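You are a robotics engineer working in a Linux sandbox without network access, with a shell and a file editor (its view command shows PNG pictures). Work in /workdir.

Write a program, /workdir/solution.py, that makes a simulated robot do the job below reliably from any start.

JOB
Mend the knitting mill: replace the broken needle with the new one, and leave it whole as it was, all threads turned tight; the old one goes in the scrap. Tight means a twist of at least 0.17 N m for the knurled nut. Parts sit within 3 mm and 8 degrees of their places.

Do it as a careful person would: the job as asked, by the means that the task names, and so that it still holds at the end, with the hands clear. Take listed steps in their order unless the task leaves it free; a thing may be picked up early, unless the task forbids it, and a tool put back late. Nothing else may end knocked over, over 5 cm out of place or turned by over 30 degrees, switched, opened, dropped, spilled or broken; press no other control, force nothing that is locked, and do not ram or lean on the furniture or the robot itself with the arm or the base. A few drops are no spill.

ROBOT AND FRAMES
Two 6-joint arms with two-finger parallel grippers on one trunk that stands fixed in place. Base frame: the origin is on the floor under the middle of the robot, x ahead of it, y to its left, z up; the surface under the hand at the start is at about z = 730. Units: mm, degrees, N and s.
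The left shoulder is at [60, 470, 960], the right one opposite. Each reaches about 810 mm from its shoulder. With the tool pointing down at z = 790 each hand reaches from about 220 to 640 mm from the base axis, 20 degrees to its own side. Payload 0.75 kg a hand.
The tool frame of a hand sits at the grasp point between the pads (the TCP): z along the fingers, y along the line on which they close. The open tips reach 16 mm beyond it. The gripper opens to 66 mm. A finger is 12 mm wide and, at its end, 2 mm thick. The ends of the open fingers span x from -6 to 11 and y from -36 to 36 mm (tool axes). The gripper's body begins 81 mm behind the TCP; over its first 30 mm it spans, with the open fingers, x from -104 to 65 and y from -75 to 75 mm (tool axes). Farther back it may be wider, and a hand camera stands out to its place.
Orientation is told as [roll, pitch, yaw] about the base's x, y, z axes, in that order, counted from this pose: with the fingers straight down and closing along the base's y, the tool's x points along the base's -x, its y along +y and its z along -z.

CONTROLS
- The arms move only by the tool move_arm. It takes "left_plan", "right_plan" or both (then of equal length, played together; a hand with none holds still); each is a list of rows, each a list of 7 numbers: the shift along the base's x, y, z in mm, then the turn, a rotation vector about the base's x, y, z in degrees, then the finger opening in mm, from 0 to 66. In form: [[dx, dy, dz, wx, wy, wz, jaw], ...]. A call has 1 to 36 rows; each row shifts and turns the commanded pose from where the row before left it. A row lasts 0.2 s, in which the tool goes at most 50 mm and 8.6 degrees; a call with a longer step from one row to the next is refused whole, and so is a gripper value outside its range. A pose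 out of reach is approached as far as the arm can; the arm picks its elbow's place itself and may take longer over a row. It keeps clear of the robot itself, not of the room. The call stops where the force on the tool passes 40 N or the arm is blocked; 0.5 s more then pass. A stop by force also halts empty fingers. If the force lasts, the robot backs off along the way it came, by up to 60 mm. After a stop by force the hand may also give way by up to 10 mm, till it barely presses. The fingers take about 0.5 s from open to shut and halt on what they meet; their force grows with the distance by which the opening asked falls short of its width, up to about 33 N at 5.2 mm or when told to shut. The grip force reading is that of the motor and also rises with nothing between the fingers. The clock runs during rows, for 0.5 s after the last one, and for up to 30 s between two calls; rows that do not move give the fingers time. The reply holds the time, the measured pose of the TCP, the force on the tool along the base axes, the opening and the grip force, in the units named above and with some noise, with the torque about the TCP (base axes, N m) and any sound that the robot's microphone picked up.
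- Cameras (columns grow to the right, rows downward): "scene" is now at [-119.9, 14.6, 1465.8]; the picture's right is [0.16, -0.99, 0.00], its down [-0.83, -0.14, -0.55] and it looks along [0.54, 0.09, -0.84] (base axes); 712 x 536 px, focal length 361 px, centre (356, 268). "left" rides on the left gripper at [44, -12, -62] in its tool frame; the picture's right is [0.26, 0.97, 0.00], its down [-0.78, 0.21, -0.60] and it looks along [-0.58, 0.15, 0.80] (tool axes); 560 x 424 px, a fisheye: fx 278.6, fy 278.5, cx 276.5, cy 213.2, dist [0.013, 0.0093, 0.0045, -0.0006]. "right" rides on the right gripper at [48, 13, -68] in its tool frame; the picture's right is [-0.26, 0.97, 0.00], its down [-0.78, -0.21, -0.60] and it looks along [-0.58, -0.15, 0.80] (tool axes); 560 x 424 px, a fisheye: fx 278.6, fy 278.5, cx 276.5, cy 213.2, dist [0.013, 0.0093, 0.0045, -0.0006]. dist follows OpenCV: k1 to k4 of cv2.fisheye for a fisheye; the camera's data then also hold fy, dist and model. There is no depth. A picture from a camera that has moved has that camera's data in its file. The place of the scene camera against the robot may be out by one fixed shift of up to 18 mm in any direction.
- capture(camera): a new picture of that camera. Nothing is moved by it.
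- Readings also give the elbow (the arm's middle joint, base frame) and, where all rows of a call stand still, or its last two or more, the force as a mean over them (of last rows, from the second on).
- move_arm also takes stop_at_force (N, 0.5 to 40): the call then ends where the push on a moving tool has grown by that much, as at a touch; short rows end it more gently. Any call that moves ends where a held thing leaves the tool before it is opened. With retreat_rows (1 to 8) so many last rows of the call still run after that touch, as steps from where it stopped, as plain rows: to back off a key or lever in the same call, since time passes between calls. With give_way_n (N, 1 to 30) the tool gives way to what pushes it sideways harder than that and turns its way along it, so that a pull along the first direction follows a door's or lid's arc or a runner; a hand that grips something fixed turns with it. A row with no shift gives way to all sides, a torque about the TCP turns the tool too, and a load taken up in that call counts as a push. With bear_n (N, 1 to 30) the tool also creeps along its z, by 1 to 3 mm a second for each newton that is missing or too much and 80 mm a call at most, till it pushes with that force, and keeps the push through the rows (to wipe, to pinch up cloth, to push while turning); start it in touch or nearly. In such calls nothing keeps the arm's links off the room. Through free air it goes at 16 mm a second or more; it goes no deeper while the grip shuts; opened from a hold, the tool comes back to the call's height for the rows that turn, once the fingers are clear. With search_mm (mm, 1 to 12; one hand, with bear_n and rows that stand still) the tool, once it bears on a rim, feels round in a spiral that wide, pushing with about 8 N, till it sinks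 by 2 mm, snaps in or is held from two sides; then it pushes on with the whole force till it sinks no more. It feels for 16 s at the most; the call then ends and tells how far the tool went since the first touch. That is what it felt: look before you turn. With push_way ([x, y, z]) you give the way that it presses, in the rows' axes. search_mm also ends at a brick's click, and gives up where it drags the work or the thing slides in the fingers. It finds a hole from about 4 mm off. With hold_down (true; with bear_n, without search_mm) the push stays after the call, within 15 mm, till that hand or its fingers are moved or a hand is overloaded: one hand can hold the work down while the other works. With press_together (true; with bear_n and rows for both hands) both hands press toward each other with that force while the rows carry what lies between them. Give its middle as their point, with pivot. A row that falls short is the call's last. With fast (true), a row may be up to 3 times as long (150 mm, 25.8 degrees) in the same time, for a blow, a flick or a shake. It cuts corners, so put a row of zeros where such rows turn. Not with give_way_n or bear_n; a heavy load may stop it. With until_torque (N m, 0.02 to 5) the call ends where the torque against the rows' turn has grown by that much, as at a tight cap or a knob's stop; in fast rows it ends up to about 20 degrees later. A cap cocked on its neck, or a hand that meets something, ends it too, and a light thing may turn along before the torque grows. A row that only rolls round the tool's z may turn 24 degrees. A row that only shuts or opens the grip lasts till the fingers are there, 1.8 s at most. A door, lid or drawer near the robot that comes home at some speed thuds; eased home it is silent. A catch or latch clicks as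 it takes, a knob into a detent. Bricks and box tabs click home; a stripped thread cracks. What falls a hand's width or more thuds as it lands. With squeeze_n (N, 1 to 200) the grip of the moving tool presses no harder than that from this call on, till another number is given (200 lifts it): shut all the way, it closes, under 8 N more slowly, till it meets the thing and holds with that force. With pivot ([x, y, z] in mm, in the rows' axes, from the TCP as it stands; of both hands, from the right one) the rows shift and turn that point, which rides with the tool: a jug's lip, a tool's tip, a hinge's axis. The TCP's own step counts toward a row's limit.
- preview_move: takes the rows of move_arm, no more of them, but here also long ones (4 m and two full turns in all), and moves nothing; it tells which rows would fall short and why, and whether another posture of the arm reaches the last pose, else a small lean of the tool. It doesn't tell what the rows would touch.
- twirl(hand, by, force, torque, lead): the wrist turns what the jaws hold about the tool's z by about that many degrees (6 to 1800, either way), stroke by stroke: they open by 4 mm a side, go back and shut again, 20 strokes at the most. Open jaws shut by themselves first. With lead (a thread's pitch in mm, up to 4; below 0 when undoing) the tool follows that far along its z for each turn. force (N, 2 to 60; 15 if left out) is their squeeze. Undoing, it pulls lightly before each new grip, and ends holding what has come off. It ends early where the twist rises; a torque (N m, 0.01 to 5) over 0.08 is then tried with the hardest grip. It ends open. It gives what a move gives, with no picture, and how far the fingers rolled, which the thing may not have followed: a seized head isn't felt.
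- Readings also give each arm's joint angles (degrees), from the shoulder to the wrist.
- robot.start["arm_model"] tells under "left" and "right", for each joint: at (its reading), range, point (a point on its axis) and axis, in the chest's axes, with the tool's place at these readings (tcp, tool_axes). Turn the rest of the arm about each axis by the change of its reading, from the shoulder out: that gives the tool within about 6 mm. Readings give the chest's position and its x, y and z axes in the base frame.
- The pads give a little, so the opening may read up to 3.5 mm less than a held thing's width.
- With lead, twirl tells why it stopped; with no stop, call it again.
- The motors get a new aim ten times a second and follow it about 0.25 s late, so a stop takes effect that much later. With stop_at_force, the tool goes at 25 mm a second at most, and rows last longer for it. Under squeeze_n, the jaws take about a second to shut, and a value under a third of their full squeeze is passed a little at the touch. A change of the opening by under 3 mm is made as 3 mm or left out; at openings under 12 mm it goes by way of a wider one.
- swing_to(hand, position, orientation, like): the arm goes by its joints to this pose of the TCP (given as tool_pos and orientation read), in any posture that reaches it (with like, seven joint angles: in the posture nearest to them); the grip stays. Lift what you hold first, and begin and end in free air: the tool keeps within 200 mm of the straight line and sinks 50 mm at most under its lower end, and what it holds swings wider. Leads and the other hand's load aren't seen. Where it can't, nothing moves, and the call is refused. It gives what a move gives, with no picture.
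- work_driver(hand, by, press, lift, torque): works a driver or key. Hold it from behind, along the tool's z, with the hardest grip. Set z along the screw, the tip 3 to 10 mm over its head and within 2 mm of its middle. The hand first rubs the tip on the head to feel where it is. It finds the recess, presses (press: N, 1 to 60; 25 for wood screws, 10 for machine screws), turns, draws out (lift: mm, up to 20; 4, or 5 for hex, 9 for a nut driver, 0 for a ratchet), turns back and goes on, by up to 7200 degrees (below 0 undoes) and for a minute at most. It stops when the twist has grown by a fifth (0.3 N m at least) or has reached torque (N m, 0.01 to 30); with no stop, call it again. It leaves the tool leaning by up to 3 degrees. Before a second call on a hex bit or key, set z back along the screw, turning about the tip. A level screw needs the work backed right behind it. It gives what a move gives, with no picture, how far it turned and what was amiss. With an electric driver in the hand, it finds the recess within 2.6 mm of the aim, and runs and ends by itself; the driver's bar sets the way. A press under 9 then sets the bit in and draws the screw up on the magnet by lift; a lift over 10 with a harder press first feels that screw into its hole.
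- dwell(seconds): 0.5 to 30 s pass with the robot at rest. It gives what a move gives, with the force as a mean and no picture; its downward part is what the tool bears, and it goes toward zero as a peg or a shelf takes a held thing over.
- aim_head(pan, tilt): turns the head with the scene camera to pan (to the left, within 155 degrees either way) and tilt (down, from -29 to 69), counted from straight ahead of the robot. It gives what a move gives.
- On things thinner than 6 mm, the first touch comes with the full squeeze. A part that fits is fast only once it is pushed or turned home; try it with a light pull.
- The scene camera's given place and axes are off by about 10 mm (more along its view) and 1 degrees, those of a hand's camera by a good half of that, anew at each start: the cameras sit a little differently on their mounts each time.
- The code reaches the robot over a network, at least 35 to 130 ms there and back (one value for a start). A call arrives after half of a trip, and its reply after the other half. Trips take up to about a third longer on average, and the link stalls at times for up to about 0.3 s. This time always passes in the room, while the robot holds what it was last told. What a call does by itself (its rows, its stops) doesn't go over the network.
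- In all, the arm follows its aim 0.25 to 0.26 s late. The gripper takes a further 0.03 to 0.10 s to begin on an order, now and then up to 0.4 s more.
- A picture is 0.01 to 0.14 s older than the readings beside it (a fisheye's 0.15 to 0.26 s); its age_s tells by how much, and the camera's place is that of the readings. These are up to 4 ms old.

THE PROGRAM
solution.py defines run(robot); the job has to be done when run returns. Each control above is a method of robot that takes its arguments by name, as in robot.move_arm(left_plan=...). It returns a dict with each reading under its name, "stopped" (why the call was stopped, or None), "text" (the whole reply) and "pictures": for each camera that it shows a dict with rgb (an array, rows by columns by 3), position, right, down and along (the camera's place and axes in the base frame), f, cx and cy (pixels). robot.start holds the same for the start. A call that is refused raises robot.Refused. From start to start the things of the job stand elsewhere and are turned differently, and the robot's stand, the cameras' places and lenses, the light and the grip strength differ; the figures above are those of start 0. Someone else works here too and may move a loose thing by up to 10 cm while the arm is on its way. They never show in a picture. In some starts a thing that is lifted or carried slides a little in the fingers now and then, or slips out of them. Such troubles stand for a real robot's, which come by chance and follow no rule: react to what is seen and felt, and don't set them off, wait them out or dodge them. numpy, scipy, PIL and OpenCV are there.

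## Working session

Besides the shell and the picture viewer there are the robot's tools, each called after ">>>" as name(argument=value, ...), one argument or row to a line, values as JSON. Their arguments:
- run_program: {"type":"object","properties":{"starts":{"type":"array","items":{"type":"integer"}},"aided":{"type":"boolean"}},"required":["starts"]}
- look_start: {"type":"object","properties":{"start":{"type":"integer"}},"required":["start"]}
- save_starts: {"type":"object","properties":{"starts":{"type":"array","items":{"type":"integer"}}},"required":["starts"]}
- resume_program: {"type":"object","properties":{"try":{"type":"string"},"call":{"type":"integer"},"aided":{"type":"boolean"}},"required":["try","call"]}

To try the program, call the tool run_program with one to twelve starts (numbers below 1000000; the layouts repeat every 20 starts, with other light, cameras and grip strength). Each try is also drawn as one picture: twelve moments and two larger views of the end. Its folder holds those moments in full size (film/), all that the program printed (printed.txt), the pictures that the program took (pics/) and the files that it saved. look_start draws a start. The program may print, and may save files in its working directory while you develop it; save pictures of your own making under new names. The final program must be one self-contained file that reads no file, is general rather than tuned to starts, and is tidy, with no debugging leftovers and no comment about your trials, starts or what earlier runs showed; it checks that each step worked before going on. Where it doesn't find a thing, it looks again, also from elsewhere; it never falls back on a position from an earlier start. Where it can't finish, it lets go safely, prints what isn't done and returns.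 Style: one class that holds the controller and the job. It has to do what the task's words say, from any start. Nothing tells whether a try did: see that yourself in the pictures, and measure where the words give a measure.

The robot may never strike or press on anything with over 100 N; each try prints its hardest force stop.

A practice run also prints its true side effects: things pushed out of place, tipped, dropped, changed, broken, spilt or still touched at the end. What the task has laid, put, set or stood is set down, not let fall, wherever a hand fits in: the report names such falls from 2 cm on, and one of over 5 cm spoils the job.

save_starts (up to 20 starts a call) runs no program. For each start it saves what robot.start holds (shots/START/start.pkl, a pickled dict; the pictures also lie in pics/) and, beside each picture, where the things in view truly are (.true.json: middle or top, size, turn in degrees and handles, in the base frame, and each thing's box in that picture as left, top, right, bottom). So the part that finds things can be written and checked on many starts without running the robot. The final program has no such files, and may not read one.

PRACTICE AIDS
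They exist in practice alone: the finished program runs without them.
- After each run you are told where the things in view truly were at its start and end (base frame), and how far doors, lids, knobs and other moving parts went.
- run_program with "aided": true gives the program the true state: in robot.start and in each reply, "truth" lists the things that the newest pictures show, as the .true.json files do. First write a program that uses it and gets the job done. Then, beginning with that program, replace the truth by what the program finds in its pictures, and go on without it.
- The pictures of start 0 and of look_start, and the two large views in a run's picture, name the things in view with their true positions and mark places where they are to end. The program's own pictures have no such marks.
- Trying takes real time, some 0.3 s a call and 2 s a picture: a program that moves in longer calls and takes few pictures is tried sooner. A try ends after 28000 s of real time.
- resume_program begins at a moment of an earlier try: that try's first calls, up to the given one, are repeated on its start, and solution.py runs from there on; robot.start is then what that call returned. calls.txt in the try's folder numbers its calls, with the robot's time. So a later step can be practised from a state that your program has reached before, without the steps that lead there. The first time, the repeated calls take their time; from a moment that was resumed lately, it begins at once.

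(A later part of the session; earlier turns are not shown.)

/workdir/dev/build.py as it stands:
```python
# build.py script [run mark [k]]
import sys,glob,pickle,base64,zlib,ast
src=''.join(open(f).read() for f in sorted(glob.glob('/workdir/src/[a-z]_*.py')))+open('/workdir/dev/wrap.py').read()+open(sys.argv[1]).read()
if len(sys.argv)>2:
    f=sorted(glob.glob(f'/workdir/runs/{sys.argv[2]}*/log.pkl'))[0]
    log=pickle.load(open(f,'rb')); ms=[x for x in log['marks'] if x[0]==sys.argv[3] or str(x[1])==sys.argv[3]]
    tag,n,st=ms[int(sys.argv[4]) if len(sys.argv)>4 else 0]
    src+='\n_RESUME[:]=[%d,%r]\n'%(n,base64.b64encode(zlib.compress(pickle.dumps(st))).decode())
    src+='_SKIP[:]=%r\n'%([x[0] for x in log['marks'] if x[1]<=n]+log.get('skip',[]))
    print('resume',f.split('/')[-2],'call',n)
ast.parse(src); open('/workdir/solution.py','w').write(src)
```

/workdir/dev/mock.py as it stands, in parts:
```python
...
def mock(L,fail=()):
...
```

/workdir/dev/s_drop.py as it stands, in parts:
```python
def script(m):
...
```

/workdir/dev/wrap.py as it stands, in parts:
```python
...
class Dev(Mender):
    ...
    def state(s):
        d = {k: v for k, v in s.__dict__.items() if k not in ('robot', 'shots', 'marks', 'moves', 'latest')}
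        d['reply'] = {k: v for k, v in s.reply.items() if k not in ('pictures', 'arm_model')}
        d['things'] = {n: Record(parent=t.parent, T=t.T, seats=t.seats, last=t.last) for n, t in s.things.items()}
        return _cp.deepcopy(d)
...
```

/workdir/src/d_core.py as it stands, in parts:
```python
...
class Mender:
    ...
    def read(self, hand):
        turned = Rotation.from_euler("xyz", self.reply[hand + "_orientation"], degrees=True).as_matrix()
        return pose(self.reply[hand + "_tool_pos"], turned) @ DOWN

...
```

>>> run_program(
  starts=[200,201,202,204,205,207,208,209,212,214,215,218],
  aided=true,
)

```text
start 200: the program crashed; ended at 49 s after 20 calls; force stops 0; side effects: none; picture: runs/033_start200/film.png
truly, at the start (base frame, mm): knitting mill middle [319.0, 18.0, 779.0], turned -95.0 degrees; needle middle [311.0, -35.0, 816.0], turned -95.0 degrees; needle middle [339.0, -30.0, 816.0], turned -65.0 degrees; needle middle [360.0, -12.0, 816.0], turned -35.0 degrees; needle middle [369.0, 14.0, 816.0], turned -5.0 degrees; needle middle [364.0, 42.0, 816.0], turned 25.0 degrees; needle middle [346.0, 63.0, 816.0], turned 55.0 degrees; needle middle [320.0, 72.0, 816.0], turned 85.0 degrees; needle middle [292.0, 67.0, 816.0], turned 115.0 degrees; needle middle [473.0, -269.0, 774.0], turned -82.0 degrees; needle middle [262.0, 23.0, 816.0], turned 175.0 degrees; needle middle [267.0, -5.0, 816.0], turned -155.0 degrees; needle middle [285.0, -26.0, 816.0], turned -125.0 degrees; needle ring middle [315.0, 19.0, 828.0], turned -95.0 degrees; yarn guide middle [397.0, 12.0, 825.0], turned -95.0 degrees; knurled nut middle [323.0, 112.0, 830.0], turned -95.0 degrees
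truly, at the end (base frame, mm): knitting mill middle [319.0, 18.0, 779.0], turned -95.0 degrees; needle middle [311.0, -35.0, 816.0], turned -95.0 degrees; needle middle [339.0, -30.0, 816.0], turned -65.0 degrees; needle middle [360.0, -12.0, 816.0], turned -35.0 degrees; needle middle [369.0, 14.0, 816.0], turned -5.0 degrees; needle middle [364.0, 42.0, 816.0], turned 25.0 degrees; needle middle [346.0, 63.0, 816.0], turned 55.0 degrees; needle middle [320.0, 72.0, 816.0], turned 85.0 degrees; needle middle [292.0, 67.0, 816.0], turned 115.0 degrees; needle middle [473.0, -269.0, 774.0], turned -82.0 degrees; needle middle [262.0, 23.0, 816.0], turned 175.0 degrees; needle middle [267.0, -5.0, 816.0], turned -155.0 degrees; needle middle [285.0, -26.0, 816.0], turned -125.0 degrees; needle ring middle [315.0, 19.0, 828.0], turned -95.0 degrees; yarn guide middle [397.0, 12.0, 825.0], turned -95.0 degrees; knurled nut middle [323.0, 112.0, 830.0], turned -95.0 degrees
                                                                                                      ~~~~~~^^
  File "solution.py", line 1748, in save
    _pk.dump(dict(shots=s.shots, marks=s.marks, moves=s.moves, calls=s.robot.calls, end=s.state(), skip=list(_SKIP)), open('log.pkl', 'wb'))
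    ~~~~~~~~^^^^^^^^^^^^^^^^^^^^^^^^^^^^^^^^^^^^^^^^^^^^^^^^^^^^^^^^^^^^^^^^^^^^^^^^^^^^^^^^^^^^^^^^^^^^^^^^^^^^^^^^^^^^^^^^^^^^^^^^^^^^^^^^
AttributeError: Can't get local object 'script.<locals>.attempt2'

Traceback (most recent call last):
  File "solution.py", line 1754, in run
    finally: m.save()
             ~~~~~~^^
  File "solution.py", line 1748, in save
    _pk.dump(dict(shots=s.shots, marks=s.marks, moves=s.moves, calls=s.robot.calls, end=s.state(), skip=list(_SKIP)), open('log.pkl', 'wb'))
    ~~~~~~~~^^^^^^^^^^^^^^^^^^^^^^^^^^^^^^^^^^^^^^^^^^^^^^^^^^^^^^^^^^^^^^^^^^^^^^^^^^^^^^^^^^^^^^^^^^^^^^^^^^^^^^^^^^^^^^^^^^^^^^^^^^^^^^^^
AttributeError: Can't get local object 'script.<locals>.attempt2'

start 201: the program crashed; ended at 46 s after 18 calls; force stops 0; side effects: none; picture: runs/033_start201/film.png
truly, at the start (base frame, mm): knitting mill middle [342.0, 52.0, 779.0], turned -108.0 degrees; needle middle [323.0, 1.0, 816.0], turned -108.0 degrees; needle middle [351.0, 0.0, 816.0], turned -78.0 degrees; needle middle [375.0, 13.0, 816.0], turned -48.0 degrees; needle middle [390.0, 37.0, 816.0], turned -18.0 degrees; needle middle [392.0, 65.0, 816.0], turned 12.0 degrees; needle middle [379.0, 89.0, 816.0], turned 42.0 degrees; needle middle [355.0, 104.0, 816.0], turned 72.0 degrees; needle middle [327.0, 106.0, 816.0], turned 102.0 degrees; needle middle [475.0, -201.0, 774.0], turned -118.0 degrees; needle middle [287.0, 69.0, 816.0], turned 162.0 degrees; needle middle [286.0, 41.0, 816.0], turned -168.0 degrees; needle middle [299.0, 16.0, 816.0], turned -138.0 degrees; needle ring middle [339.0, 53.0, 828.0], turned -108.0 degrees; yarn guide middle [417.0, 28.0, 825.0], turned -108.0 degrees; knurled nut middle [367.0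, 143.0, 830.0], turned -108.0 degrees
truly, at the end (base frame, mm): knitting mill middle [342.0, 52.0, 779.0], turned -108.0 degrees; needle middle [323.0, 1.0, 816.0], turned -108.0 degrees; needle middle [351.0, 0.0, 816.0], turned -78.0 degrees; needle middle [375.0, 13.0, 816.0], turned -48.0 degrees; needle middle [390.0, 37.0, 816.0], turned -18.0 degrees; needle middle [392.0, 65.0, 816.0], turned 12.0 degrees; needle middle [379.0, 89.0, 816.0], turned 42.0 degrees; needle middle [355.0, 104.0, 816.0], turned 72.0 degrees; needle middle [327.0, 106.0, 816.0], turned 102.0 degrees; needle middle [475.0, -201.0, 774.0], turned -118.0 degrees; needle middle [287.0, 69.0, 816.0], turned 162.0 degrees; needle middle [286.0, 41.0, 816.0], turned -168.0 degrees; needle middle [299.0, 16.0, 816.0], turned -138.0 degrees; needle ring middle [339.0, 53.0, 828.0], turned -108.0 degrees; yarn guide middle [417.0, 28.0, 825.0], turned -108.0 degrees; knurled nut middle [367.0, 143.0, 830.0], turned -108.0 degrees
                                                                                                      ~~~~~~^^
  File "solution.py", line 1748, in save
    _pk.dump(dict(shots=s.shots, marks=s.marks, moves=s.moves, calls=s.robot.calls, end=s.state(), skip=list(_SKIP)), open('log.pkl', 'wb'))
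    ~~~~~~~~^^^^^^^^^^^^^^^^^^^^^^^^^^^^^^^^^^^^^^^^^^^^^^^^^^^^^^^^^^^^^^^^^^^^^^^^^^^^^^^^^^^^^^^^^^^^^^^^^^^^^^^^^^^^^^^^^^^^^^^^^^^^^^^^
AttributeError: Can't get local object 'script.<locals>.attempt2'

Traceback (most recent call last):
  File "solution.py", line 1754, in run
    finally: m.save()
             ~~~~~~^^
  File "solution.py", line 1748, in save
    _pk.dump(dict(shots=s.shots, marks=s.marks, moves=s.moves, calls=s.robot.calls, end=s.state(), skip=list(_SKIP)), open('log.pkl', 'wb'))
    ~~~~~~~~^^^^^^^^^^^^^^^^^^^^^^^^^^^^^^^^^^^^^^^^^^^^^^^^^^^^^^^^^^^^^^^^^^^^^^^^^^^^^^^^^^^^^^^^^^^^^^^^^^^^^^^^^^^^^^^^^^^^^^^^^^^^^^^^
AttributeError: Can't get local object 'script.<locals>.attempt2'

start 202: the program crashed; ended at 49 s after 20 calls; force stops 0; side effects: none; picture: runs/033_start202/film.png
truly, at the start (base frame, mm): knitting mill middle [287.0, -87.0, 779.0], turned -39.0 degrees; needle middle [327.0, -124.0, 816.0], turned -39.0 degrees; needle middle [338.0, -98.0, 816.0], turned -9.0 degrees; needle middle [336.0, -70.0, 816.0], turned 21.0 degrees; needle middle [320.0, -48.0, 816.0], turned 51.0 degrees; needle middle [294.0, -36.0, 816.0], turned 81.0 degrees; needle middle [266.0, -39.0, 816.0], turned 111.0 degrees; needle middle [244.0, -55.0, 816.0], turned 141.0 degrees; needle middle [232.0, -80.0, 816.0], turned 171.0 degrees; needle middle [507.0, -274.0, 774.0], turned -101.0 degrees; needle middle [251.0, -131.0, 816.0], turned -129.0 degrees; needle middle [276.0, -143.0, 816.0], turned -99.0 degrees; needle middle [304.0, -140.0, 816.0], turned -69.0 degrees; needle ring middle [285.0, -89.0, 828.0], turned -39.0 degrees; yarn guide middle [337.0, -26.0, 825.0], turned -39.0 degrees; knurled nut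 middle [213.0, -30.0, 830.0], turned -39.0 degrees
truly, at the end (base frame, mm): knitting mill middle [287.0, -87.0, 779.0], turned -39.0 degrees; needle middle [327.0, -124.0, 816.0], turned -39.0 degrees; needle middle [338.0, -98.0, 816.0], turned -9.0 degrees; needle middle [336.0, -70.0, 816.0], turned 21.0 degrees; needle middle [320.0, -48.0, 816.0], turned 51.0 degrees; needle middle [294.0, -36.0, 816.0], turned 81.0 degrees; needle middle [266.0, -39.0, 816.0], turned 111.0 degrees; needle middle [244.0, -55.0, 816.0], turned 141.0 degrees; needle middle [232.0, -80.0, 816.0], turned 171.0 degrees; needle middle [507.0, -274.0, 774.0], turned -101.0 degrees; needle middle [251.0, -131.0, 816.0], turned -129.0 degrees; needle middle [276.0, -143.0, 816.0], turned -99.0 degrees; needle middle [304.0, -140.0, 816.0], turned -69.0 degrees; needle ring middle [285.0, -89.0, 828.0], turned -39.0 degrees; yarn guide middle [337.0, -26.0, 825.0], turned -39.0 degrees; knurled nut middle [213.0, -30.0, 830.0], turned -39.0 degrees
                                                                                                      ~~~~~~^^
  File "solution.py", line 1748, in save
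    _pk.dump(dict(shots=s.shots, marks=s.marks, moves=s.moves, calls=s.robot.calls, end=s.state(), skip=list(_SKIP)), open('log.pkl', 'wb'))
    ~~~~~~~~^^^^^^^^^^^^^^^^^^^^^^^^^^^^^^^^^^^^^^^^^^^^^^^^^^^^^^^^^^^^^^^^^^^^^^^^^^^^^^^^^^^^^^^^^^^^^^^^^^^^^^^^^^^^^^^^^^^^^^^^^^^^^^^^
AttributeError: Can't get local object 'script.<locals>.attempt2'

Traceback (most recent call last):
  File "solution.py", line 1754, in run
    finally: m.save()
             ~~~~~~^^
  File "solution.py", line 1748, in save
    _pk.dump(dict(shots=s.shots, marks=s.marks, moves=s.moves, calls=s.robot.calls, end=s.state(), skip=list(_SKIP)), open('log.pkl', 'wb'))
    ~~~~~~~~^^^^^^^^^^^^^^^^^^^^^^^^^^^^^^^^^^^^^^^^^^^^^^^^^^^^^^^^^^^^^^^^^^^^^^^^^^^^^^^^^^^^^^^^^^^^^^^^^^^^^^^^^^^^^^^^^^^^^^^^^^^^^^^^
AttributeError: Can't get local object 'script.<locals>.attempt2'

start 204: the program crashed; ended at 47 s after 20 calls; force stops 0; side effects: none; picture: runs/033_start204/film.png
truly, at the start (base frame, mm): knitting mill middle [323.0, -154.0, 779.0], turned -68.0 degrees; needle middle [340.0, -205.0, 816.0], turned -68.0 degrees; needle middle [363.0, -188.0, 816.0], turned -38.0 degrees; needle middle [374.0, -162.0, 816.0], turned -8.0 degrees; needle middle [370.0, -135.0, 816.0], turned 22.0 degrees; needle middle [353.0, -112.0, 816.0], turned 52.0 degrees; needle middle [328.0, -101.0, 816.0], turned 82.0 degrees; needle middle [300.0, -105.0, 816.0], turned 112.0 degrees; needle middle [278.0, -122.0, 816.0], turned 142.0 degrees; needle middle [513.0, -205.0, 774.0], turned -101.0 degrees; needle middle [270.0, -175.0, 816.0], turned -158.0 degrees; needle middle [287.0, -198.0, 816.0], turned -128.0 degrees; needle middle [313.0, -208.0, 816.0], turned -98.0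 degrees; needle ring middle [320.0, -155.0, 828.0], turned -68.0 degrees; yarn guide middle [396.0, -124.0, 825.0], turned -68.0 degrees; knurled nut middle [285.0, -68.0, 830.0], turned -68.0 degrees
truly, at the end (base frame, mm): knitting mill middle [323.0, -154.0, 779.0], turned -68.0 degrees; needle middle [340.0, -205.0, 816.0], turned -68.0 degrees; needle middle [363.0, -188.0, 816.0], turned -38.0 degrees; needle middle [374.0, -162.0, 816.0], turned -8.0 degrees; needle middle [370.0, -135.0, 816.0], turned 22.0 degrees; needle middle [353.0, -112.0, 816.0], turned 52.0 degrees; needle middle [328.0, -101.0, 816.0], turned 82.0 degrees; needle middle [300.0, -105.0, 816.0], turned 112.0 degrees; needle middle [278.0, -122.0, 816.0], turned 142.0 degrees; needle middle [513.0, -205.0, 774.0], turned -101.0 degrees; needle middle [270.0, -175.0, 816.0], turned -158.0 degrees; needle middle [287.0, -198.0, 816.0], turned -128.0 degrees; needle middle [313.0, -208.0, 816.0], turned -98.0 degrees; needle ring middle [320.0, -155.0, 828.0], turned -68.0 degrees; yarn guide middle [396.0, -124.0, 825.0], turned -68.0 degrees; knurled nut middle [285.0, -68.0, 830.0], turned -68.0 degrees
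                                                                                                      ~~~~~~^^
  File "solution.py", line 1748, in save
    _pk.dump(dict(shots=s.shots, marks=s.marks, moves=s.moves, calls=s.robot.calls, end=s.state(), skip=list(_SKIP)), open('log.pkl', 'wb'))
    ~~~~~~~~^^^^^^^^^^^^^^^^^^^^^^^^^^^^^^^^^^^^^^^^^^^^^^^^^^^^^^^^^^^^^^^^^^^^^^^^^^^^^^^^^^^^^^^^^^^^^^^^^^^^^^^^^^^^^^^^^^^^^^^^^^^^^^^^
AttributeError: Can't get local object 'script.<locals>.attempt2'

Traceback (most recent call last):
  File "solution.py", line 1754, in run
    finally: m.save()
             ~~~~~~^^
  File "solution.py", line 1748, in save
    _pk.dump(dict(shots=s.shots, marks=s.marks, moves=s.moves, calls=s.robot.calls, end=s.state(), skip=list(_SKIP)), open('log.pkl', 'wb'))
    ~~~~~~~~^^^^^^^^^^^^^^^^^^^^^^^^^^^^^^^^^^^^^^^^^^^^^^^^^^^^^^^^^^^^^^^^^^^^^^^^^^^^^^^^^^^^^^^^^^^^^^^^^^^^^^^^^^^^^^^^^^^^^^^^^^^^^^^^
AttributeError: Can't get local object 'script.<locals>.attempt2'

start 205: the program crashed; ended at 48 s after 20 calls; force stops 0; side effects: none; picture: runs/033_start205/film.png
truly, at the start (base frame, mm): knitting mill middle [310.0, -34.0, 779.0], turned -97.0 degrees; needle middle [299.0, -87.0, 816.0], turned -97.0 degrees; needle middle [327.0, -84.0, 816.0], turned -67.0 degrees; needle middle [349.0, -67.0, 816.0], turned -37.0 degrees; needle middle [360.0, -41.0, 816.0], turned -7.0 degrees; needle middle [356.0, -13.0, 816.0], turned 23.0 degrees; needle middle [339.0, 9.0, 816.0], turned 53.0 degrees; needle middle [314.0, 20.0, 816.0], turned 83.0 degrees; needle middle [286.0, 16.0, 816.0], turned 113.0 degrees; needle middle [482.0, -296.0, 774.0], turned -83.0 degrees; needle middle [253.0, -27.0, 816.0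], turned 173.0 degrees; needle middle [257.0, -55.0, 816.0], turned -157.0 degrees; needle middle [274.0, -77.0, 816.0], turned -127.0 degrees; needle ring middle [307.0, -34.0, 828.0], turned -97.0 degrees; yarn guide middle [387.0, -44.0, 825.0], turned -97.0 degrees; knurled nut middle [319.0, 59.0, 830.0], turned -97.0 degrees
truly, at the end (base frame, mm): knitting mill middle [310.0, -34.0, 779.0], turned -97.0 degrees; needle middle [299.0, -87.0, 816.0], turned -97.0 degrees; needle middle [327.0, -84.0, 816.0], turned -67.0 degrees; needle middle [349.0, -67.0, 816.0], turned -37.0 degrees; needle middle [360.0, -41.0, 816.0], turned -7.0 degrees; needle middle [356.0, -13.0, 816.0], turned 23.0 degrees; needle middle [339.0, 9.0, 816.0], turned 53.0 degrees; needle middle [314.0, 20.0, 816.0], turned 83.0 degrees; needle middle [286.0, 16.0, 816.0], turned 113.0 degrees; needle middle [482.0, -296.0, 774.0], turned -83.0 degrees; needle middle [253.0, -27.0, 816.0], turned 173.0 degrees; needle middle [257.0, -55.0, 816.0], turned -157.0 degrees; needle middle [274.0, -77.0, 816.0], turned -127.0 degrees; needle ring middle [307.0, -34.0, 828.0], turned -97.0 degrees; yarn guide middle [387.0, -44.0, 825.0], turned -97.0 degrees; knurled nut middle [319.0, 59.0, 830.0], turned -97.0 degrees
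                                                                                                      ~~~~~~^^
  File "solution.py", line 1748, in save
    _pk.dump(dict(shots=s.shots, marks=s.marks, moves=s.moves, calls=s.robot.calls, end=s.state(), skip=list(_SKIP)), open('log.pkl', 'wb'))
    ~~~~~~~~^^^^^^^^^^^^^^^^^^^^^^^^^^^^^^^^^^^^^^^^^^^^^^^^^^^^^^^^^^^^^^^^^^^^^^^^^^^^^^^^^^^^^^^^^^^^^^^^^^^^^^^^^^^^^^^^^^^^^^^^^^^^^^^^
AttributeError: Can't get local object 'script.<locals>.attempt2'

Traceback (most recent call last):
  File "solution.py", line 1754, in run
    finally: m.save()
             ~~~~~~^^
  File "solution.py", line 1748, in save
    _pk.dump(dict(shots=s.shots, marks=s.marks, moves=s.moves, calls=s.robot.calls, end=s.state(), skip=list(_SKIP)), open('log.pkl', 'wb'))
    ~~~~~~~~^^^^^^^^^^^^^^^^^^^^^^^^^^^^^^^^^^^^^^^^^^^^^^^^^^^^^^^^^^^^^^^^^^^^^^^^^^^^^^^^^^^^^^^^^^^^^^^^^^^^^^^^^^^^^^^^^^^^^^^^^^^^^^^^
AttributeError: Can't get local object 'script.<locals>.attempt2'

start 207: the program crashed; ended at 48 s after 20 calls; force stops 0; side effects: none; picture: runs/033_start207/film.png
truly, at the start (base frame, mm): knitting mill middle [372.0, -77.0, 779.0], turned -85.0 degrees; needle middle [373.0, -132.0, 816.0], turned -85.0 degrees; needle middle [399.0, -122.0, 816.0], turned -55.0 degrees; needle middle [417.0, -100.0, 816.0], turned -25.0 degrees; needle middle [422.0, -73.0, 816.0], turned 5.0 degrees; needle middle [413.0, -47.0, 816.0], turned 35.0 degrees; needle middle [391.0, -29.0, 816.0], turned 65.0 degrees; needle middle [364.0, -24.0, 816.0], turned 95.0 degrees; needle middle [337.0, -34.0, 816.0], turned 125.0 degrees; needle middle [478.0, -307.0, 774.0], turned -95.0 degrees; needle middle [315.0, -82.0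, 816.0], turned -175.0 degrees; needle middle [324.0, -109.0, 816.0], turned -145.0 degrees; needle middle [346.0, -127.0, 816.0], turned -115.0 degrees; needle ring middle [368.0, -78.0, 828.0], turned -85.0 degrees; yarn guide middle [450.0, -71.0, 825.0], turned -85.0 degrees; knurled nut middle [360.0, 16.0, 830.0], turned -85.0 degrees
truly, at the end (base frame, mm): knitting mill middle [372.0, -77.0, 779.0], turned -85.0 degrees; needle middle [373.0, -132.0, 816.0], turned -85.0 degrees; needle middle [399.0, -122.0, 816.0], turned -55.0 degrees; needle middle [417.0, -100.0, 816.0], turned -25.0 degrees; needle middle [422.0, -73.0, 816.0], turned 5.0 degrees; needle middle [413.0, -47.0, 816.0], turned 35.0 degrees; needle middle [391.0, -29.0, 816.0], turned 65.0 degrees; needle middle [364.0, -24.0, 816.0], turned 95.0 degrees; needle middle [337.0, -34.0, 816.0], turned 125.0 degrees; needle middle [478.0, -307.0, 774.0], turned -95.0 degrees; needle middle [315.0, -82.0, 816.0], turned -175.0 degrees; needle middle [324.0, -109.0, 816.0], turned -145.0 degrees; needle middle [346.0, -127.0, 816.0], turned -115.0 degrees; needle ring middle [368.0, -78.0, 828.0], turned -85.0 degrees; yarn guide middle [450.0, -71.0, 825.0], turned -85.0 degrees; knurled nut middle [360.0, 16.0, 830.0], turned -85.0 degrees
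                                                                                                      ~~~~~~^^
  File "solution.py", line 1748, in save
    _pk.dump(dict(shots=s.shots, marks=s.marks, moves=s.moves, calls=s.robot.calls, end=s.state(), skip=list(_SKIP)), open('log.pkl', 'wb'))
    ~~~~~~~~^^^^^^^^^^^^^^^^^^^^^^^^^^^^^^^^^^^^^^^^^^^^^^^^^^^^^^^^^^^^^^^^^^^^^^^^^^^^^^^^^^^^^^^^^^^^^^^^^^^^^^^^^^^^^^^^^^^^^^^^^^^^^^^^
AttributeError: Can't get local object 'script.<locals>.attempt2'

Traceback (most recent call last):
  File "solution.py", line 1754, in run
    finally: m.save()
             ~~~~~~^^
  File "solution.py", line 1748, in save
    _pk.dump(dict(shots=s.shots, marks=s.marks, moves=s.moves, calls=s.robot.calls, end=s.state(), skip=list(_SKIP)), open('log.pkl', 'wb'))
    ~~~~~~~~^^^^^^^^^^^^^^^^^^^^^^^^^^^^^^^^^^^^^^^^^^^^^^^^^^^^^^^^^^^^^^^^^^^^^^^^^^^^^^^^^^^^^^^^^^^^^^^^^^^^^^^^^^^^^^^^^^^^^^^^^^^^^^^^
AttributeError: Can't get local object 'script.<locals>.attempt2'

start 208: the program crashed; ended at 48 s after 20 calls; force stops 0; side effects: none; picture: runs/033_start208/film.png
truly, at the start (base frame, mm): knitting mill middle [330.0, 10.0, 779.0], turned -63.0 degrees; needle middle [352.0, -39.0, 816.0], turned -63.0 degrees; needle middle [373.0, -21.0, 816.0], turned -33.0 degrees; needle middle [381.0, 6.0, 816.0], turned -3.0 degrees; needle middle [375.0, 33.0, 816.0], turned 27.0 degrees; needle middle [357.0, 54.0, 816.0], turned 57.0 degrees; needle middle [330.0, 63.0, 816.0], turned 87.0 degrees; needle middle [303.0, 57.0, 816.0], turned 117.0 degrees; needle middle [282.0, 38.0, 816.0], turned 147.0 degrees; needle middle [453.0, -194.0, 774.0], turned -89.0 degrees; needle middle [279.0, -16.0, 816.0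], turned -153.0 degrees; needle middle [298.0, -37.0, 816.0], turned -123.0 degrees; needle middle [324.0, -45.0, 816.0], turned -93.0 degrees; needle ring middle [327.0, 9.0, 828.0], turned -63.0 degrees; yarn guide middle [400.0, 46.0, 825.0], turned -63.0 degrees; knurled nut middle [285.0, 92.0, 830.0], turned -63.0 degrees
truly, at the end (base frame, mm): knitting mill middle [330.0, 10.0, 779.0], turned -63.0 degrees; needle middle [352.0, -39.0, 816.0], turned -63.0 degrees; needle middle [373.0, -21.0, 816.0], turned -33.0 degrees; needle middle [381.0, 6.0, 816.0], turned -3.0 degrees; needle middle [375.0, 33.0, 816.0], turned 27.0 degrees; needle middle [357.0, 54.0, 816.0], turned 57.0 degrees; needle middle [330.0, 63.0, 816.0], turned 87.0 degrees; needle middle [303.0, 57.0, 816.0], turned 117.0 degrees; needle middle [282.0, 38.0, 816.0], turned 147.0 degrees; needle middle [453.0, -194.0, 774.0], turned -89.0 degrees; needle middle [279.0, -16.0, 816.0], turned -153.0 degrees; needle middle [298.0, -37.0, 816.0], turned -123.0 degrees; needle middle [324.0, -45.0, 816.0], turned -93.0 degrees; needle ring middle [327.0, 9.0, 828.0], turned -63.0 degrees; yarn guide middle [400.0, 46.0, 825.0], turned -63.0 degrees; knurled nut middle [285.0, 92.0, 830.0], turned -63.0 degrees
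                                                                                                      ~~~~~~^^
  File "solution.py", line 1748, in save
    _pk.dump(dict(shots=s.shots, marks=s.marks, moves=s.moves, calls=s.robot.calls, end=s.state(), skip=list(_SKIP)), open('log.pkl', 'wb'))
    ~~~~~~~~^^^^^^^^^^^^^^^^^^^^^^^^^^^^^^^^^^^^^^^^^^^^^^^^^^^^^^^^^^^^^^^^^^^^^^^^^^^^^^^^^^^^^^^^^^^^^^^^^^^^^^^^^^^^^^^^^^^^^^^^^^^^^^^^
AttributeError: Can't get local object 'script.<locals>.attempt2'

Traceback (most recent call last):
  File "solution.py", line 1754, in run
    finally: m.save()
             ~~~~~~^^
  File "solution.py", line 1748, in save
    _pk.dump(dict(shots=s.shots, marks=s.marks, moves=s.moves, calls=s.robot.calls, end=s.state(), skip=list(_SKIP)), open('log.pkl', 'wb'))
    ~~~~~~~~^^^^^^^^^^^^^^^^^^^^^^^^^^^^^^^^^^^^^^^^^^^^^^^^^^^^^^^^^^^^^^^^^^^^^^^^^^^^^^^^^^^^^^^^^^^^^^^^^^^^^^^^^^^^^^^^^^^^^^^^^^^^^^^^
AttributeError: Can't get local object 'script.<locals>.attempt2'

start 209: the program crashed; ended at 46 s after 20 calls; force stops 0; side effects: none; picture: runs/033_start209/film.png
truly, at the start (base frame, mm): knitting mill middle [390.0, -6.0, 779.0], turned -75.0 degrees; needle middle [401.0, -59.0, 816.0], turned -75.0 degrees; needle middle [425.0, -45.0, 816.0], turned -45.0 degrees; needle middle [439.0, -21.0, 816.0], turned -15.0 degrees; needle middle [439.0, 7.0, 816.0], turned 15.0 degrees; needle middle [425.0, 31.0, 816.0], turned 45.0 degrees; needle middle [401.0, 45.0, 816.0], turned 75.0 degrees; needle middle [373.0, 45.0, 816.0], turned 105.0 degrees; needle middle [349.0, 31.0, 816.0], turned 135.0 degrees; needle middle [477.0, -222.0, 774.0], turned -79.0 degrees; needle middle [335.0, -21.0, 816.0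], turned -165.0 degrees; needle middle [348.0, -45.0, 816.0], turned -135.0 degrees; needle middle [373.0, -59.0, 816.0], turned -105.0 degrees; needle ring middle [387.0, -7.0, 828.0], turned -75.0 degrees; yarn guide middle [466.0, 14.0, 825.0], turned -75.0 degrees; knurled nut middle [363.0, 84.0, 830.0], turned -75.0 degrees
truly, at the end (base frame, mm): knitting mill middle [390.0, -6.0, 779.0], turned -75.0 degrees; needle middle [401.0, -59.0, 816.0], turned -75.0 degrees; needle middle [425.0, -45.0, 816.0], turned -45.0 degrees; needle middle [439.0, -21.0, 816.0], turned -15.0 degrees; needle middle [439.0, 7.0, 816.0], turned 15.0 degrees; needle middle [425.0, 31.0, 816.0], turned 45.0 degrees; needle middle [401.0, 45.0, 816.0], turned 75.0 degrees; needle middle [373.0, 45.0, 816.0], turned 105.0 degrees; needle middle [349.0, 31.0, 816.0], turned 135.0 degrees; needle middle [477.0, -222.0, 774.0], turned -79.0 degrees; needle middle [335.0, -21.0, 816.0], turned -165.0 degrees; needle middle [348.0, -45.0, 816.0], turned -135.0 degrees; needle middle [373.0, -59.0, 816.0], turned -105.0 degrees; needle ring middle [387.0, -7.0, 828.0], turned -75.0 degrees; yarn guide middle [466.0, 14.0, 825.0], turned -75.0 degrees; knurled nut middle [363.0, 84.0, 830.0], turned -75.0 degrees
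                                                                                                      ~~~~~~^^
  File "solution.py", line 1748, in save
    _pk.dump(dict(shots=s.shots, marks=s.marks, moves=s.moves, calls=s.robot.calls, end=s.state(), skip=list(_SKIP)), open('log.pkl', 'wb'))
    ~~~~~~~~^^^^^^^^^^^^^^^^^^^^^^^^^^^^^^^^^^^^^^^^^^^^^^^^^^^^^^^^^^^^^^^^^^^^^^^^^^^^^^^^^^^^^^^^^^^^^^^^^^^^^^^^^^^^^^^^^^^^^^^^^^^^^^^^
AttributeError: Can't get local object 'script.<locals>.attempt2'

Traceback (most recent call last):
  File "solution.py", line 1754, in run
    finally: m.save()
             ~~~~~~^^
  File "solution.py", line 1748, in save
    _pk.dump(dict(shots=s.shots, marks=s.marks, moves=s.moves, calls=s.robot.calls, end=s.state(), skip=list(_SKIP)), open('log.pkl', 'wb'))
    ~~~~~~~~^^^^^^^^^^^^^^^^^^^^^^^^^^^^^^^^^^^^^^^^^^^^^^^^^^^^^^^^^^^^^^^^^^^^^^^^^^^^^^^^^^^^^^^^^^^^^^^^^^^^^^^^^^^^^^^^^^^^^^^^^^^^^^^^
AttributeError: Can't get local object 'script.<locals>.attempt2'

start 212: the program crashed; ended at 47 s after 20 calls; force stops 0; side effects: none; picture: runs/033_start212/film.png
truly, at the start (base frame, mm): knitting mill middle [317.0, 43.0, 779.0], turned -89.0 degrees; needle middle [315.0, -11.0, 816.0], turned -89.0 degrees; needle middle [341.0, -4.0, 816.0], turned -59.0 degrees; needle middle [361.0, 16.0, 816.0], turned -29.0 degrees; needle middle [368.0, 43.0, 816.0], turned 1.0 degrees; needle middle [360.0, 70.0, 816.0], turned 31.0 degrees; needle middle [340.0, 90.0, 816.0], turned 61.0 degrees; needle middle [313.0, 97.0, 816.0], turned 91.0 degrees; needle middle [286.0, 89.0, 816.0], turned 121.0 degrees; needle middle [447.0, -171.0, 774.0], turned -80.0 degrees; needle middle [260.0, 42.0, 816.0],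 turned -179.0 degrees; needle middle [267.0, 15.0, 816.0], turned -149.0 degrees; needle middle [287.0, -4.0, 816.0], turned -119.0 degrees; needle ring middle [314.0, 43.0, 828.0], turned -89.0 degrees; yarn guide middle [395.0, 44.0, 825.0], turned -89.0 degrees; knurled nut middle [313.0, 137.0, 830.0], turned -89.0 degrees
truly, at the end (base frame, mm): knitting mill middle [317.0, 43.0, 779.0], turned -89.0 degrees; needle middle [315.0, -11.0, 816.0], turned -89.0 degrees; needle middle [341.0, -4.0, 816.0], turned -59.0 degrees; needle middle [361.0, 16.0, 816.0], turned -29.0 degrees; needle middle [368.0, 43.0, 816.0], turned 1.0 degrees; needle middle [360.0, 70.0, 816.0], turned 31.0 degrees; needle middle [340.0, 90.0, 816.0], turned 61.0 degrees; needle middle [313.0, 97.0, 816.0], turned 91.0 degrees; needle middle [286.0, 89.0, 816.0], turned 121.0 degrees; needle middle [447.0, -171.0, 774.0], turned -80.0 degrees; needle middle [260.0, 42.0, 816.0], turned -179.0 degrees; needle middle [267.0, 15.0, 816.0], turned -149.0 degrees; needle middle [287.0, -4.0, 816.0], turned -119.0 degrees; needle ring middle [314.0, 43.0, 828.0], turned -89.0 degrees; yarn guide middle [395.0, 44.0, 825.0], turned -89.0 degrees; knurled nut middle [313.0, 137.0, 830.0], turned -89.0 degrees
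                                                                                                      ~~~~~~^^
  File "solution.py", line 1748, in save
    _pk.dump(dict(shots=s.shots, marks=s.marks, moves=s.moves, calls=s.robot.calls, end=s.state(), skip=list(_SKIP)), open('log.pkl', 'wb'))
    ~~~~~~~~^^^^^^^^^^^^^^^^^^^^^^^^^^^^^^^^^^^^^^^^^^^^^^^^^^^^^^^^^^^^^^^^^^^^^^^^^^^^^^^^^^^^^^^^^^^^^^^^^^^^^^^^^^^^^^^^^^^^^^^^^^^^^^^^
AttributeError: Can't get local object 'script.<locals>.attempt2'

Traceback (most recent call last):
  File "solution.py", line 1754, in run
    finally: m.save()
             ~~~~~~^^
  File "solution.py", line 1748, in save
    _pk.dump(dict(shots=s.shots, marks=s.marks, moves=s.moves, calls=s.robot.calls, end=s.state(), skip=list(_SKIP)), open('log.pkl', 'wb'))
    ~~~~~~~~^^^^^^^^^^^^^^^^^^^^^^^^^^^^^^^^^^^^^^^^^^^^^^^^^^^^^^^^^^^^^^^^^^^^^^^^^^^^^^^^^^^^^^^^^^^^^^^^^^^^^^^^^^^^^^^^^^^^^^^^^^^^^^^^
AttributeError: Can't get local object 'script.<locals>.attempt2'

start 214: the program crashed; ended at 47 s after 20 calls; force stops 0; side effects: none; picture: runs/033_start214/film.png
truly, at the start (base frame, mm): knitting mill middle [303.0, 33.0, 779.0], turned -67.0 degrees; needle middle [321.0, -18.0, 816.0], turned -67.0 degrees; needle middle [343.0, -1.0, 816.0], turned -37.0 degrees; needle middle [354.0, 25.0, 816.0], turned -7.0 degrees; needle middle [350.0, 53.0, 816.0], turned 23.0 degrees; needle middle [333.0, 75.0, 816.0], turned 53.0 degrees; needle middle [307.0, 85.0, 816.0], turned 83.0 degrees; needle middle [279.0, 81.0, 816.0], turned 113.0 degrees; needle middle [257.0, 64.0, 816.0], turned 143.0 degrees; needle middle [520.0, -283.0, 774.0], turned -94.0 degrees; needle middle [250.0, 11.0, 816.0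], turned -157.0 degrees; needle middle [268.0, -11.0, 816.0], turned -127.0 degrees; needle middle [293.0, -22.0, 816.0], turned -97.0 degrees; needle ring middle [300.0, 32.0, 828.0], turned -67.0 degrees; yarn guide middle [375.0, 63.0, 825.0], turned -67.0 degrees; knurled nut middle [264.0, 118.0, 830.0], turned -67.0 degrees
truly, at the end (base frame, mm): knitting mill middle [303.0, 33.0, 779.0], turned -67.0 degrees; needle middle [321.0, -18.0, 816.0], turned -67.0 degrees; needle middle [343.0, -1.0, 816.0], turned -37.0 degrees; needle middle [354.0, 25.0, 816.0], turned -7.0 degrees; needle middle [350.0, 53.0, 816.0], turned 23.0 degrees; needle middle [333.0, 75.0, 816.0], turned 53.0 degrees; needle middle [307.0, 85.0, 816.0], turned 83.0 degrees; needle middle [279.0, 81.0, 816.0], turned 113.0 degrees; needle middle [257.0, 64.0, 816.0], turned 143.0 degrees; needle middle [520.0, -283.0, 774.0], turned -94.0 degrees; needle middle [250.0, 11.0, 816.0], turned -157.0 degrees; needle middle [268.0, -11.0, 816.0], turned -127.0 degrees; needle middle [293.0, -22.0, 816.0], turned -97.0 degrees; needle ring middle [300.0, 32.0, 828.0], turned -67.0 degrees; yarn guide middle [375.0, 63.0, 825.0], turned -67.0 degrees; knurled nut middle [264.0, 118.0, 830.0], turned -67.0 degrees
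                                                                                                      ~~~~~~^^
  File "solution.py", line 1748, in save
    _pk.dump(dict(shots=s.shots, marks=s.marks, moves=s.moves, calls=s.robot.calls, end=s.state(), skip=list(_SKIP)), open('log.pkl', 'wb'))
    ~~~~~~~~^^^^^^^^^^^^^^^^^^^^^^^^^^^^^^^^^^^^^^^^^^^^^^^^^^^^^^^^^^^^^^^^^^^^^^^^^^^^^^^^^^^^^^^^^^^^^^^^^^^^^^^^^^^^^^^^^^^^^^^^^^^^^^^^
AttributeError: Can't get local object 'script.<locals>.attempt2'

Traceback (most recent call last):
  File "solution.py", line 1754, in run
    finally: m.save()
             ~~~~~~^^
  File "solution.py", line 1748, in save
    _pk.dump(dict(shots=s.shots, marks=s.marks, moves=s.moves, calls=s.robot.calls, end=s.state(), skip=list(_SKIP)), open('log.pkl', 'wb'))
    ~~~~~~~~^^^^^^^^^^^^^^^^^^^^^^^^^^^^^^^^^^^^^^^^^^^^^^^^^^^^^^^^^^^^^^^^^^^^^^^^^^^^^^^^^^^^^^^^^^^^^^^^^^^^^^^^^^^^^^^^^^^^^^^^^^^^^^^^
AttributeError: Can't get local object 'script.<locals>.attempt2'

start 215: the program crashed; ended at 51 s after 20 calls; force stops 0; side effects: none; picture: runs/033_start215/film.png
truly, at the start (base frame, mm): knitting mill middle [328.0, -52.0, 779.0], turned -113.0 degrees; needle middle [304.0, -100.0, 816.0], turned -113.0 degrees; needle middle [332.0, -104.0, 816.0], turned -83.0 degrees; needle middle [358.0, -93.0, 816.0], turned -53.0 degrees; needle middle [375.0, -71.0, 816.0], turned -23.0 degrees; needle middle [379.0, -44.0, 816.0], turned 7.0 degrees; needle middle [368.0, -18.0, 816.0], turned 37.0 degrees; needle middle [346.0, -1.0, 816.0], turned 67.0 degrees; needle middle [319.0, 3.0, 816.0], turned 97.0 degrees; needle middle [484.0, -265.0, 774.0], turned -106.0 degrees; needle middle [276.0, -29.0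, 816.0], turned 157.0 degrees; needle middle [272.0, -57.0, 816.0], turned -173.0 degrees; needle middle [282.0, -83.0, 816.0], turned -143.0 degrees; needle ring middle [325.0, -50.0, 828.0], turned -113.0 degrees; yarn guide middle [401.0, -82.0, 825.0], turned -113.0 degrees; knurled nut middle [362.0, 36.0, 830.0], turned -113.0 degrees
truly, at the end (base frame, mm): knitting mill middle [328.0, -52.0, 779.0], turned -113.0 degrees; needle middle [304.0, -100.0, 816.0], turned -113.0 degrees; needle middle [332.0, -104.0, 816.0], turned -83.0 degrees; needle middle [358.0, -93.0, 816.0], turned -53.0 degrees; needle middle [375.0, -71.0, 816.0], turned -23.0 degrees; needle middle [379.0, -44.0, 816.0], turned 7.0 degrees; needle middle [368.0, -18.0, 816.0], turned 37.0 degrees; needle middle [346.0, -1.0, 816.0], turned 67.0 degrees; needle middle [319.0, 3.0, 816.0], turned 97.0 degrees; needle middle [484.0, -265.0, 774.0], turned -106.0 degrees; needle middle [276.0, -29.0, 816.0], turned 157.0 degrees; needle middle [272.0, -57.0, 816.0], turned -173.0 degrees; needle middle [282.0, -83.0, 816.0], turned -143.0 degrees; needle ring middle [325.0, -50.0, 828.0], turned -113.0 degrees; yarn guide middle [401.0, -82.0, 825.0], turned -113.0 degrees; knurled nut middle [362.0, 36.0, 830.0], turned -113.0 degrees
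                                                                                                      ~~~~~~^^
  File "solution.py", line 1748, in save
    _pk.dump(dict(shots=s.shots, marks=s.marks, moves=s.moves, calls=s.robot.calls, end=s.state(), skip=list(_SKIP)), open('log.pkl', 'wb'))
    ~~~~~~~~^^^^^^^^^^^^^^^^^^^^^^^^^^^^^^^^^^^^^^^^^^^^^^^^^^^^^^^^^^^^^^^^^^^^^^^^^^^^^^^^^^^^^^^^^^^^^^^^^^^^^^^^^^^^^^^^^^^^^^^^^^^^^^^^
AttributeError: Can't get local object 'script.<locals>.attempt2'

Traceback (most recent call last):
  File "solution.py", line 1754, in run
    finally: m.save()
             ~~~~~~^^
  File "solution.py", line 1748, in save
    _pk.dump(dict(shots=s.shots, marks=s.marks, moves=s.moves, calls=s.robot.calls, end=s.state(), skip=list(_SKIP)), open('log.pkl', 'wb'))
    ~~~~~~~~^^^^^^^^^^^^^^^^^^^^^^^^^^^^^^^^^^^^^^^^^^^^^^^^^^^^^^^^^^^^^^^^^^^^^^^^^^^^^^^^^^^^^^^^^^^^^^^^^^^^^^^^^^^^^^^^^^^^^^^^^^^^^^^^
AttributeError: Can't get local object 'script.<locals>.attempt2'

start 218: the program crashed; ended at 48 s after 20 calls; force stops 0; side effects: none; picture: runs/033_start218/film.png
truly, at the start (base frame, mm): knitting mill middle [293.0, -32.0, 779.0], turned -53.0 degrees; needle middle [323.0, -77.0, 816.0], turned -53.0 degrees; needle middle [340.0, -55.0, 816.0], turned -23.0 degrees; needle middle [344.0, -27.0, 816.0], turned 7.0 degrees; needle middle [333.0, -1.0, 816.0], turned 37.0 degrees; needle middle [311.0, 16.0, 816.0], turned 67.0 degrees; needle middle [283.0, 20.0, 816.0], turned 97.0 degrees; needle middle [258.0, 9.0, 816.0], turned 127.0 degrees; needle middle [240.0, -13.0, 816.0], turned 157.0 degrees; needle middle [532.0, -215.0, 774.0], turned -79.0 degrees; needle middle [247.0, -67.0, 816.0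], turned -143.0 degrees; needle middle [269.0, -84.0, 816.0], turned -113.0 degrees; needle middle [297.0, -87.0, 816.0], turned -83.0 degrees; needle ring middle [290.0, -34.0, 828.0], turned -53.0 degrees; yarn guide middle [355.0, 15.0, 825.0], turned -53.0 degrees; knurled nut middle [233.0, 41.0, 830.0], turned -53.0 degrees
truly, at the end (base frame, mm): knitting mill middle [293.0, -32.0, 779.0], turned -53.0 degrees; needle middle [323.0, -77.0, 816.0], turned -53.0 degrees; needle middle [340.0, -55.0, 816.0], turned -23.0 degrees; needle middle [344.0, -27.0, 816.0], turned 7.0 degrees; needle middle [333.0, -1.0, 816.0], turned 37.0 degrees; needle middle [311.0, 16.0, 816.0], turned 67.0 degrees; needle middle [283.0, 20.0, 816.0], turned 97.0 degrees; needle middle [258.0, 9.0, 816.0], turned 127.0 degrees; needle middle [240.0, -13.0, 816.0], turned 157.0 degrees; needle middle [532.0, -215.0, 774.0], turned -79.0 degrees; needle middle [247.0, -67.0, 816.0], turned -143.0 degrees; needle middle [269.0, -84.0, 816.0], turned -113.0 degrees; needle middle [297.0, -87.0, 816.0], turned -83.0 degrees; needle ring middle [290.0, -34.0, 828.0], turned -53.0 degrees; yarn guide middle [355.0, 15.0, 825.0], turned -53.0 degrees; knurled nut middle [233.0, 41.0, 830.0], turned -53.0 degrees
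                                                                                                      ~~~~~~^^
  File "solution.py", line 1748, in save
    _pk.dump(dict(shots=s.shots, marks=s.marks, moves=s.moves, calls=s.robot.calls, end=s.state(), skip=list(_SKIP)), open('log.pkl', 'wb'))
    ~~~~~~~~^^^^^^^^^^^^^^^^^^^^^^^^^^^^^^^^^^^^^^^^^^^^^^^^^^^^^^^^^^^^^^^^^^^^^^^^^^^^^^^^^^^^^^^^^^^^^^^^^^^^^^^^^^^^^^^^^^^^^^^^^^^^^^^^
AttributeError: Can't get local object 'script.<locals>.attempt2'

Traceback (most recent call last):
  File "solution.py", line 1754, in run
    finally: m.save()
             ~~~~~~^^
  File "solution.py", line 1748, in save
    _pk.dump(dict(shots=s.shots, marks=s.marks, moves=s.moves, calls=s.robot.calls, end=s.state(), skip=list(_SKIP)), open('log.pkl', 'wb'))
    ~~~~~~~~^^^^^^^^^^^^^^^^^^^^^^^^^^^^^^^^^^^^^^^^^^^^^^^^^^^^^^^^^^^^^^^^^^^^^^^^^^^^^^^^^^^^^^^^^^^^^^^^^^^^^^^^^^^^^^^^^^^^^^^^^^^^^^^^
AttributeError: Can't get local object 'script.<locals>.attempt2'
```

```bash
cd /workdir; sed -i "s/if k not in ('robot', 'shots', 'marks', 'moves', 'latest')}/if k not in ('robot', 'shots', 'marks', 'moves', 'latest') and not callable(v)}/" dev/wrap.py; cat > dev/t53.py <<'E'
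import sys; sys.path.insert(0,'dev')
import mock, tools, pickle
from tools import *
exec(open(sys.argv[1]).read(), tools.__dict__)
orig=tools.Dev.work
def work(s):
    tools.Dev.work=orig; tools.script(s); print('pickled',len(pickle.dumps(dict(m=s.marks,mv=s.moves,c=s.robot.calls,e=s.state()))))
tools.Dev.work=work
mock.mock(int(sys.argv[2]))
E
python dev/t53.py dev/s_drop.py 4 2>&1 | tail -12 | cut -c1-200; python dev/build.py dev/s_drop.py; rm -rf runs/033_*/pics; df -h /workdir | tail -1
```

```text
DROP undo_nut right nut lift [ 355. -242.  858.]
DROP take_ring_off ring mid [ 369. -215.  929.]
take_ring_off: the right arm was stopped on its way
ring goal 0 57
DROP fit_ring ring mid [ 385. -272.  911.]
fit_ring: the right arm was stopped on its way
ring goal 0 57
The mill is mended.
pickled 2069951
layout 4 calls 412 cpu 12
/dev/vda        252G  4.3G   77G   6% /
```

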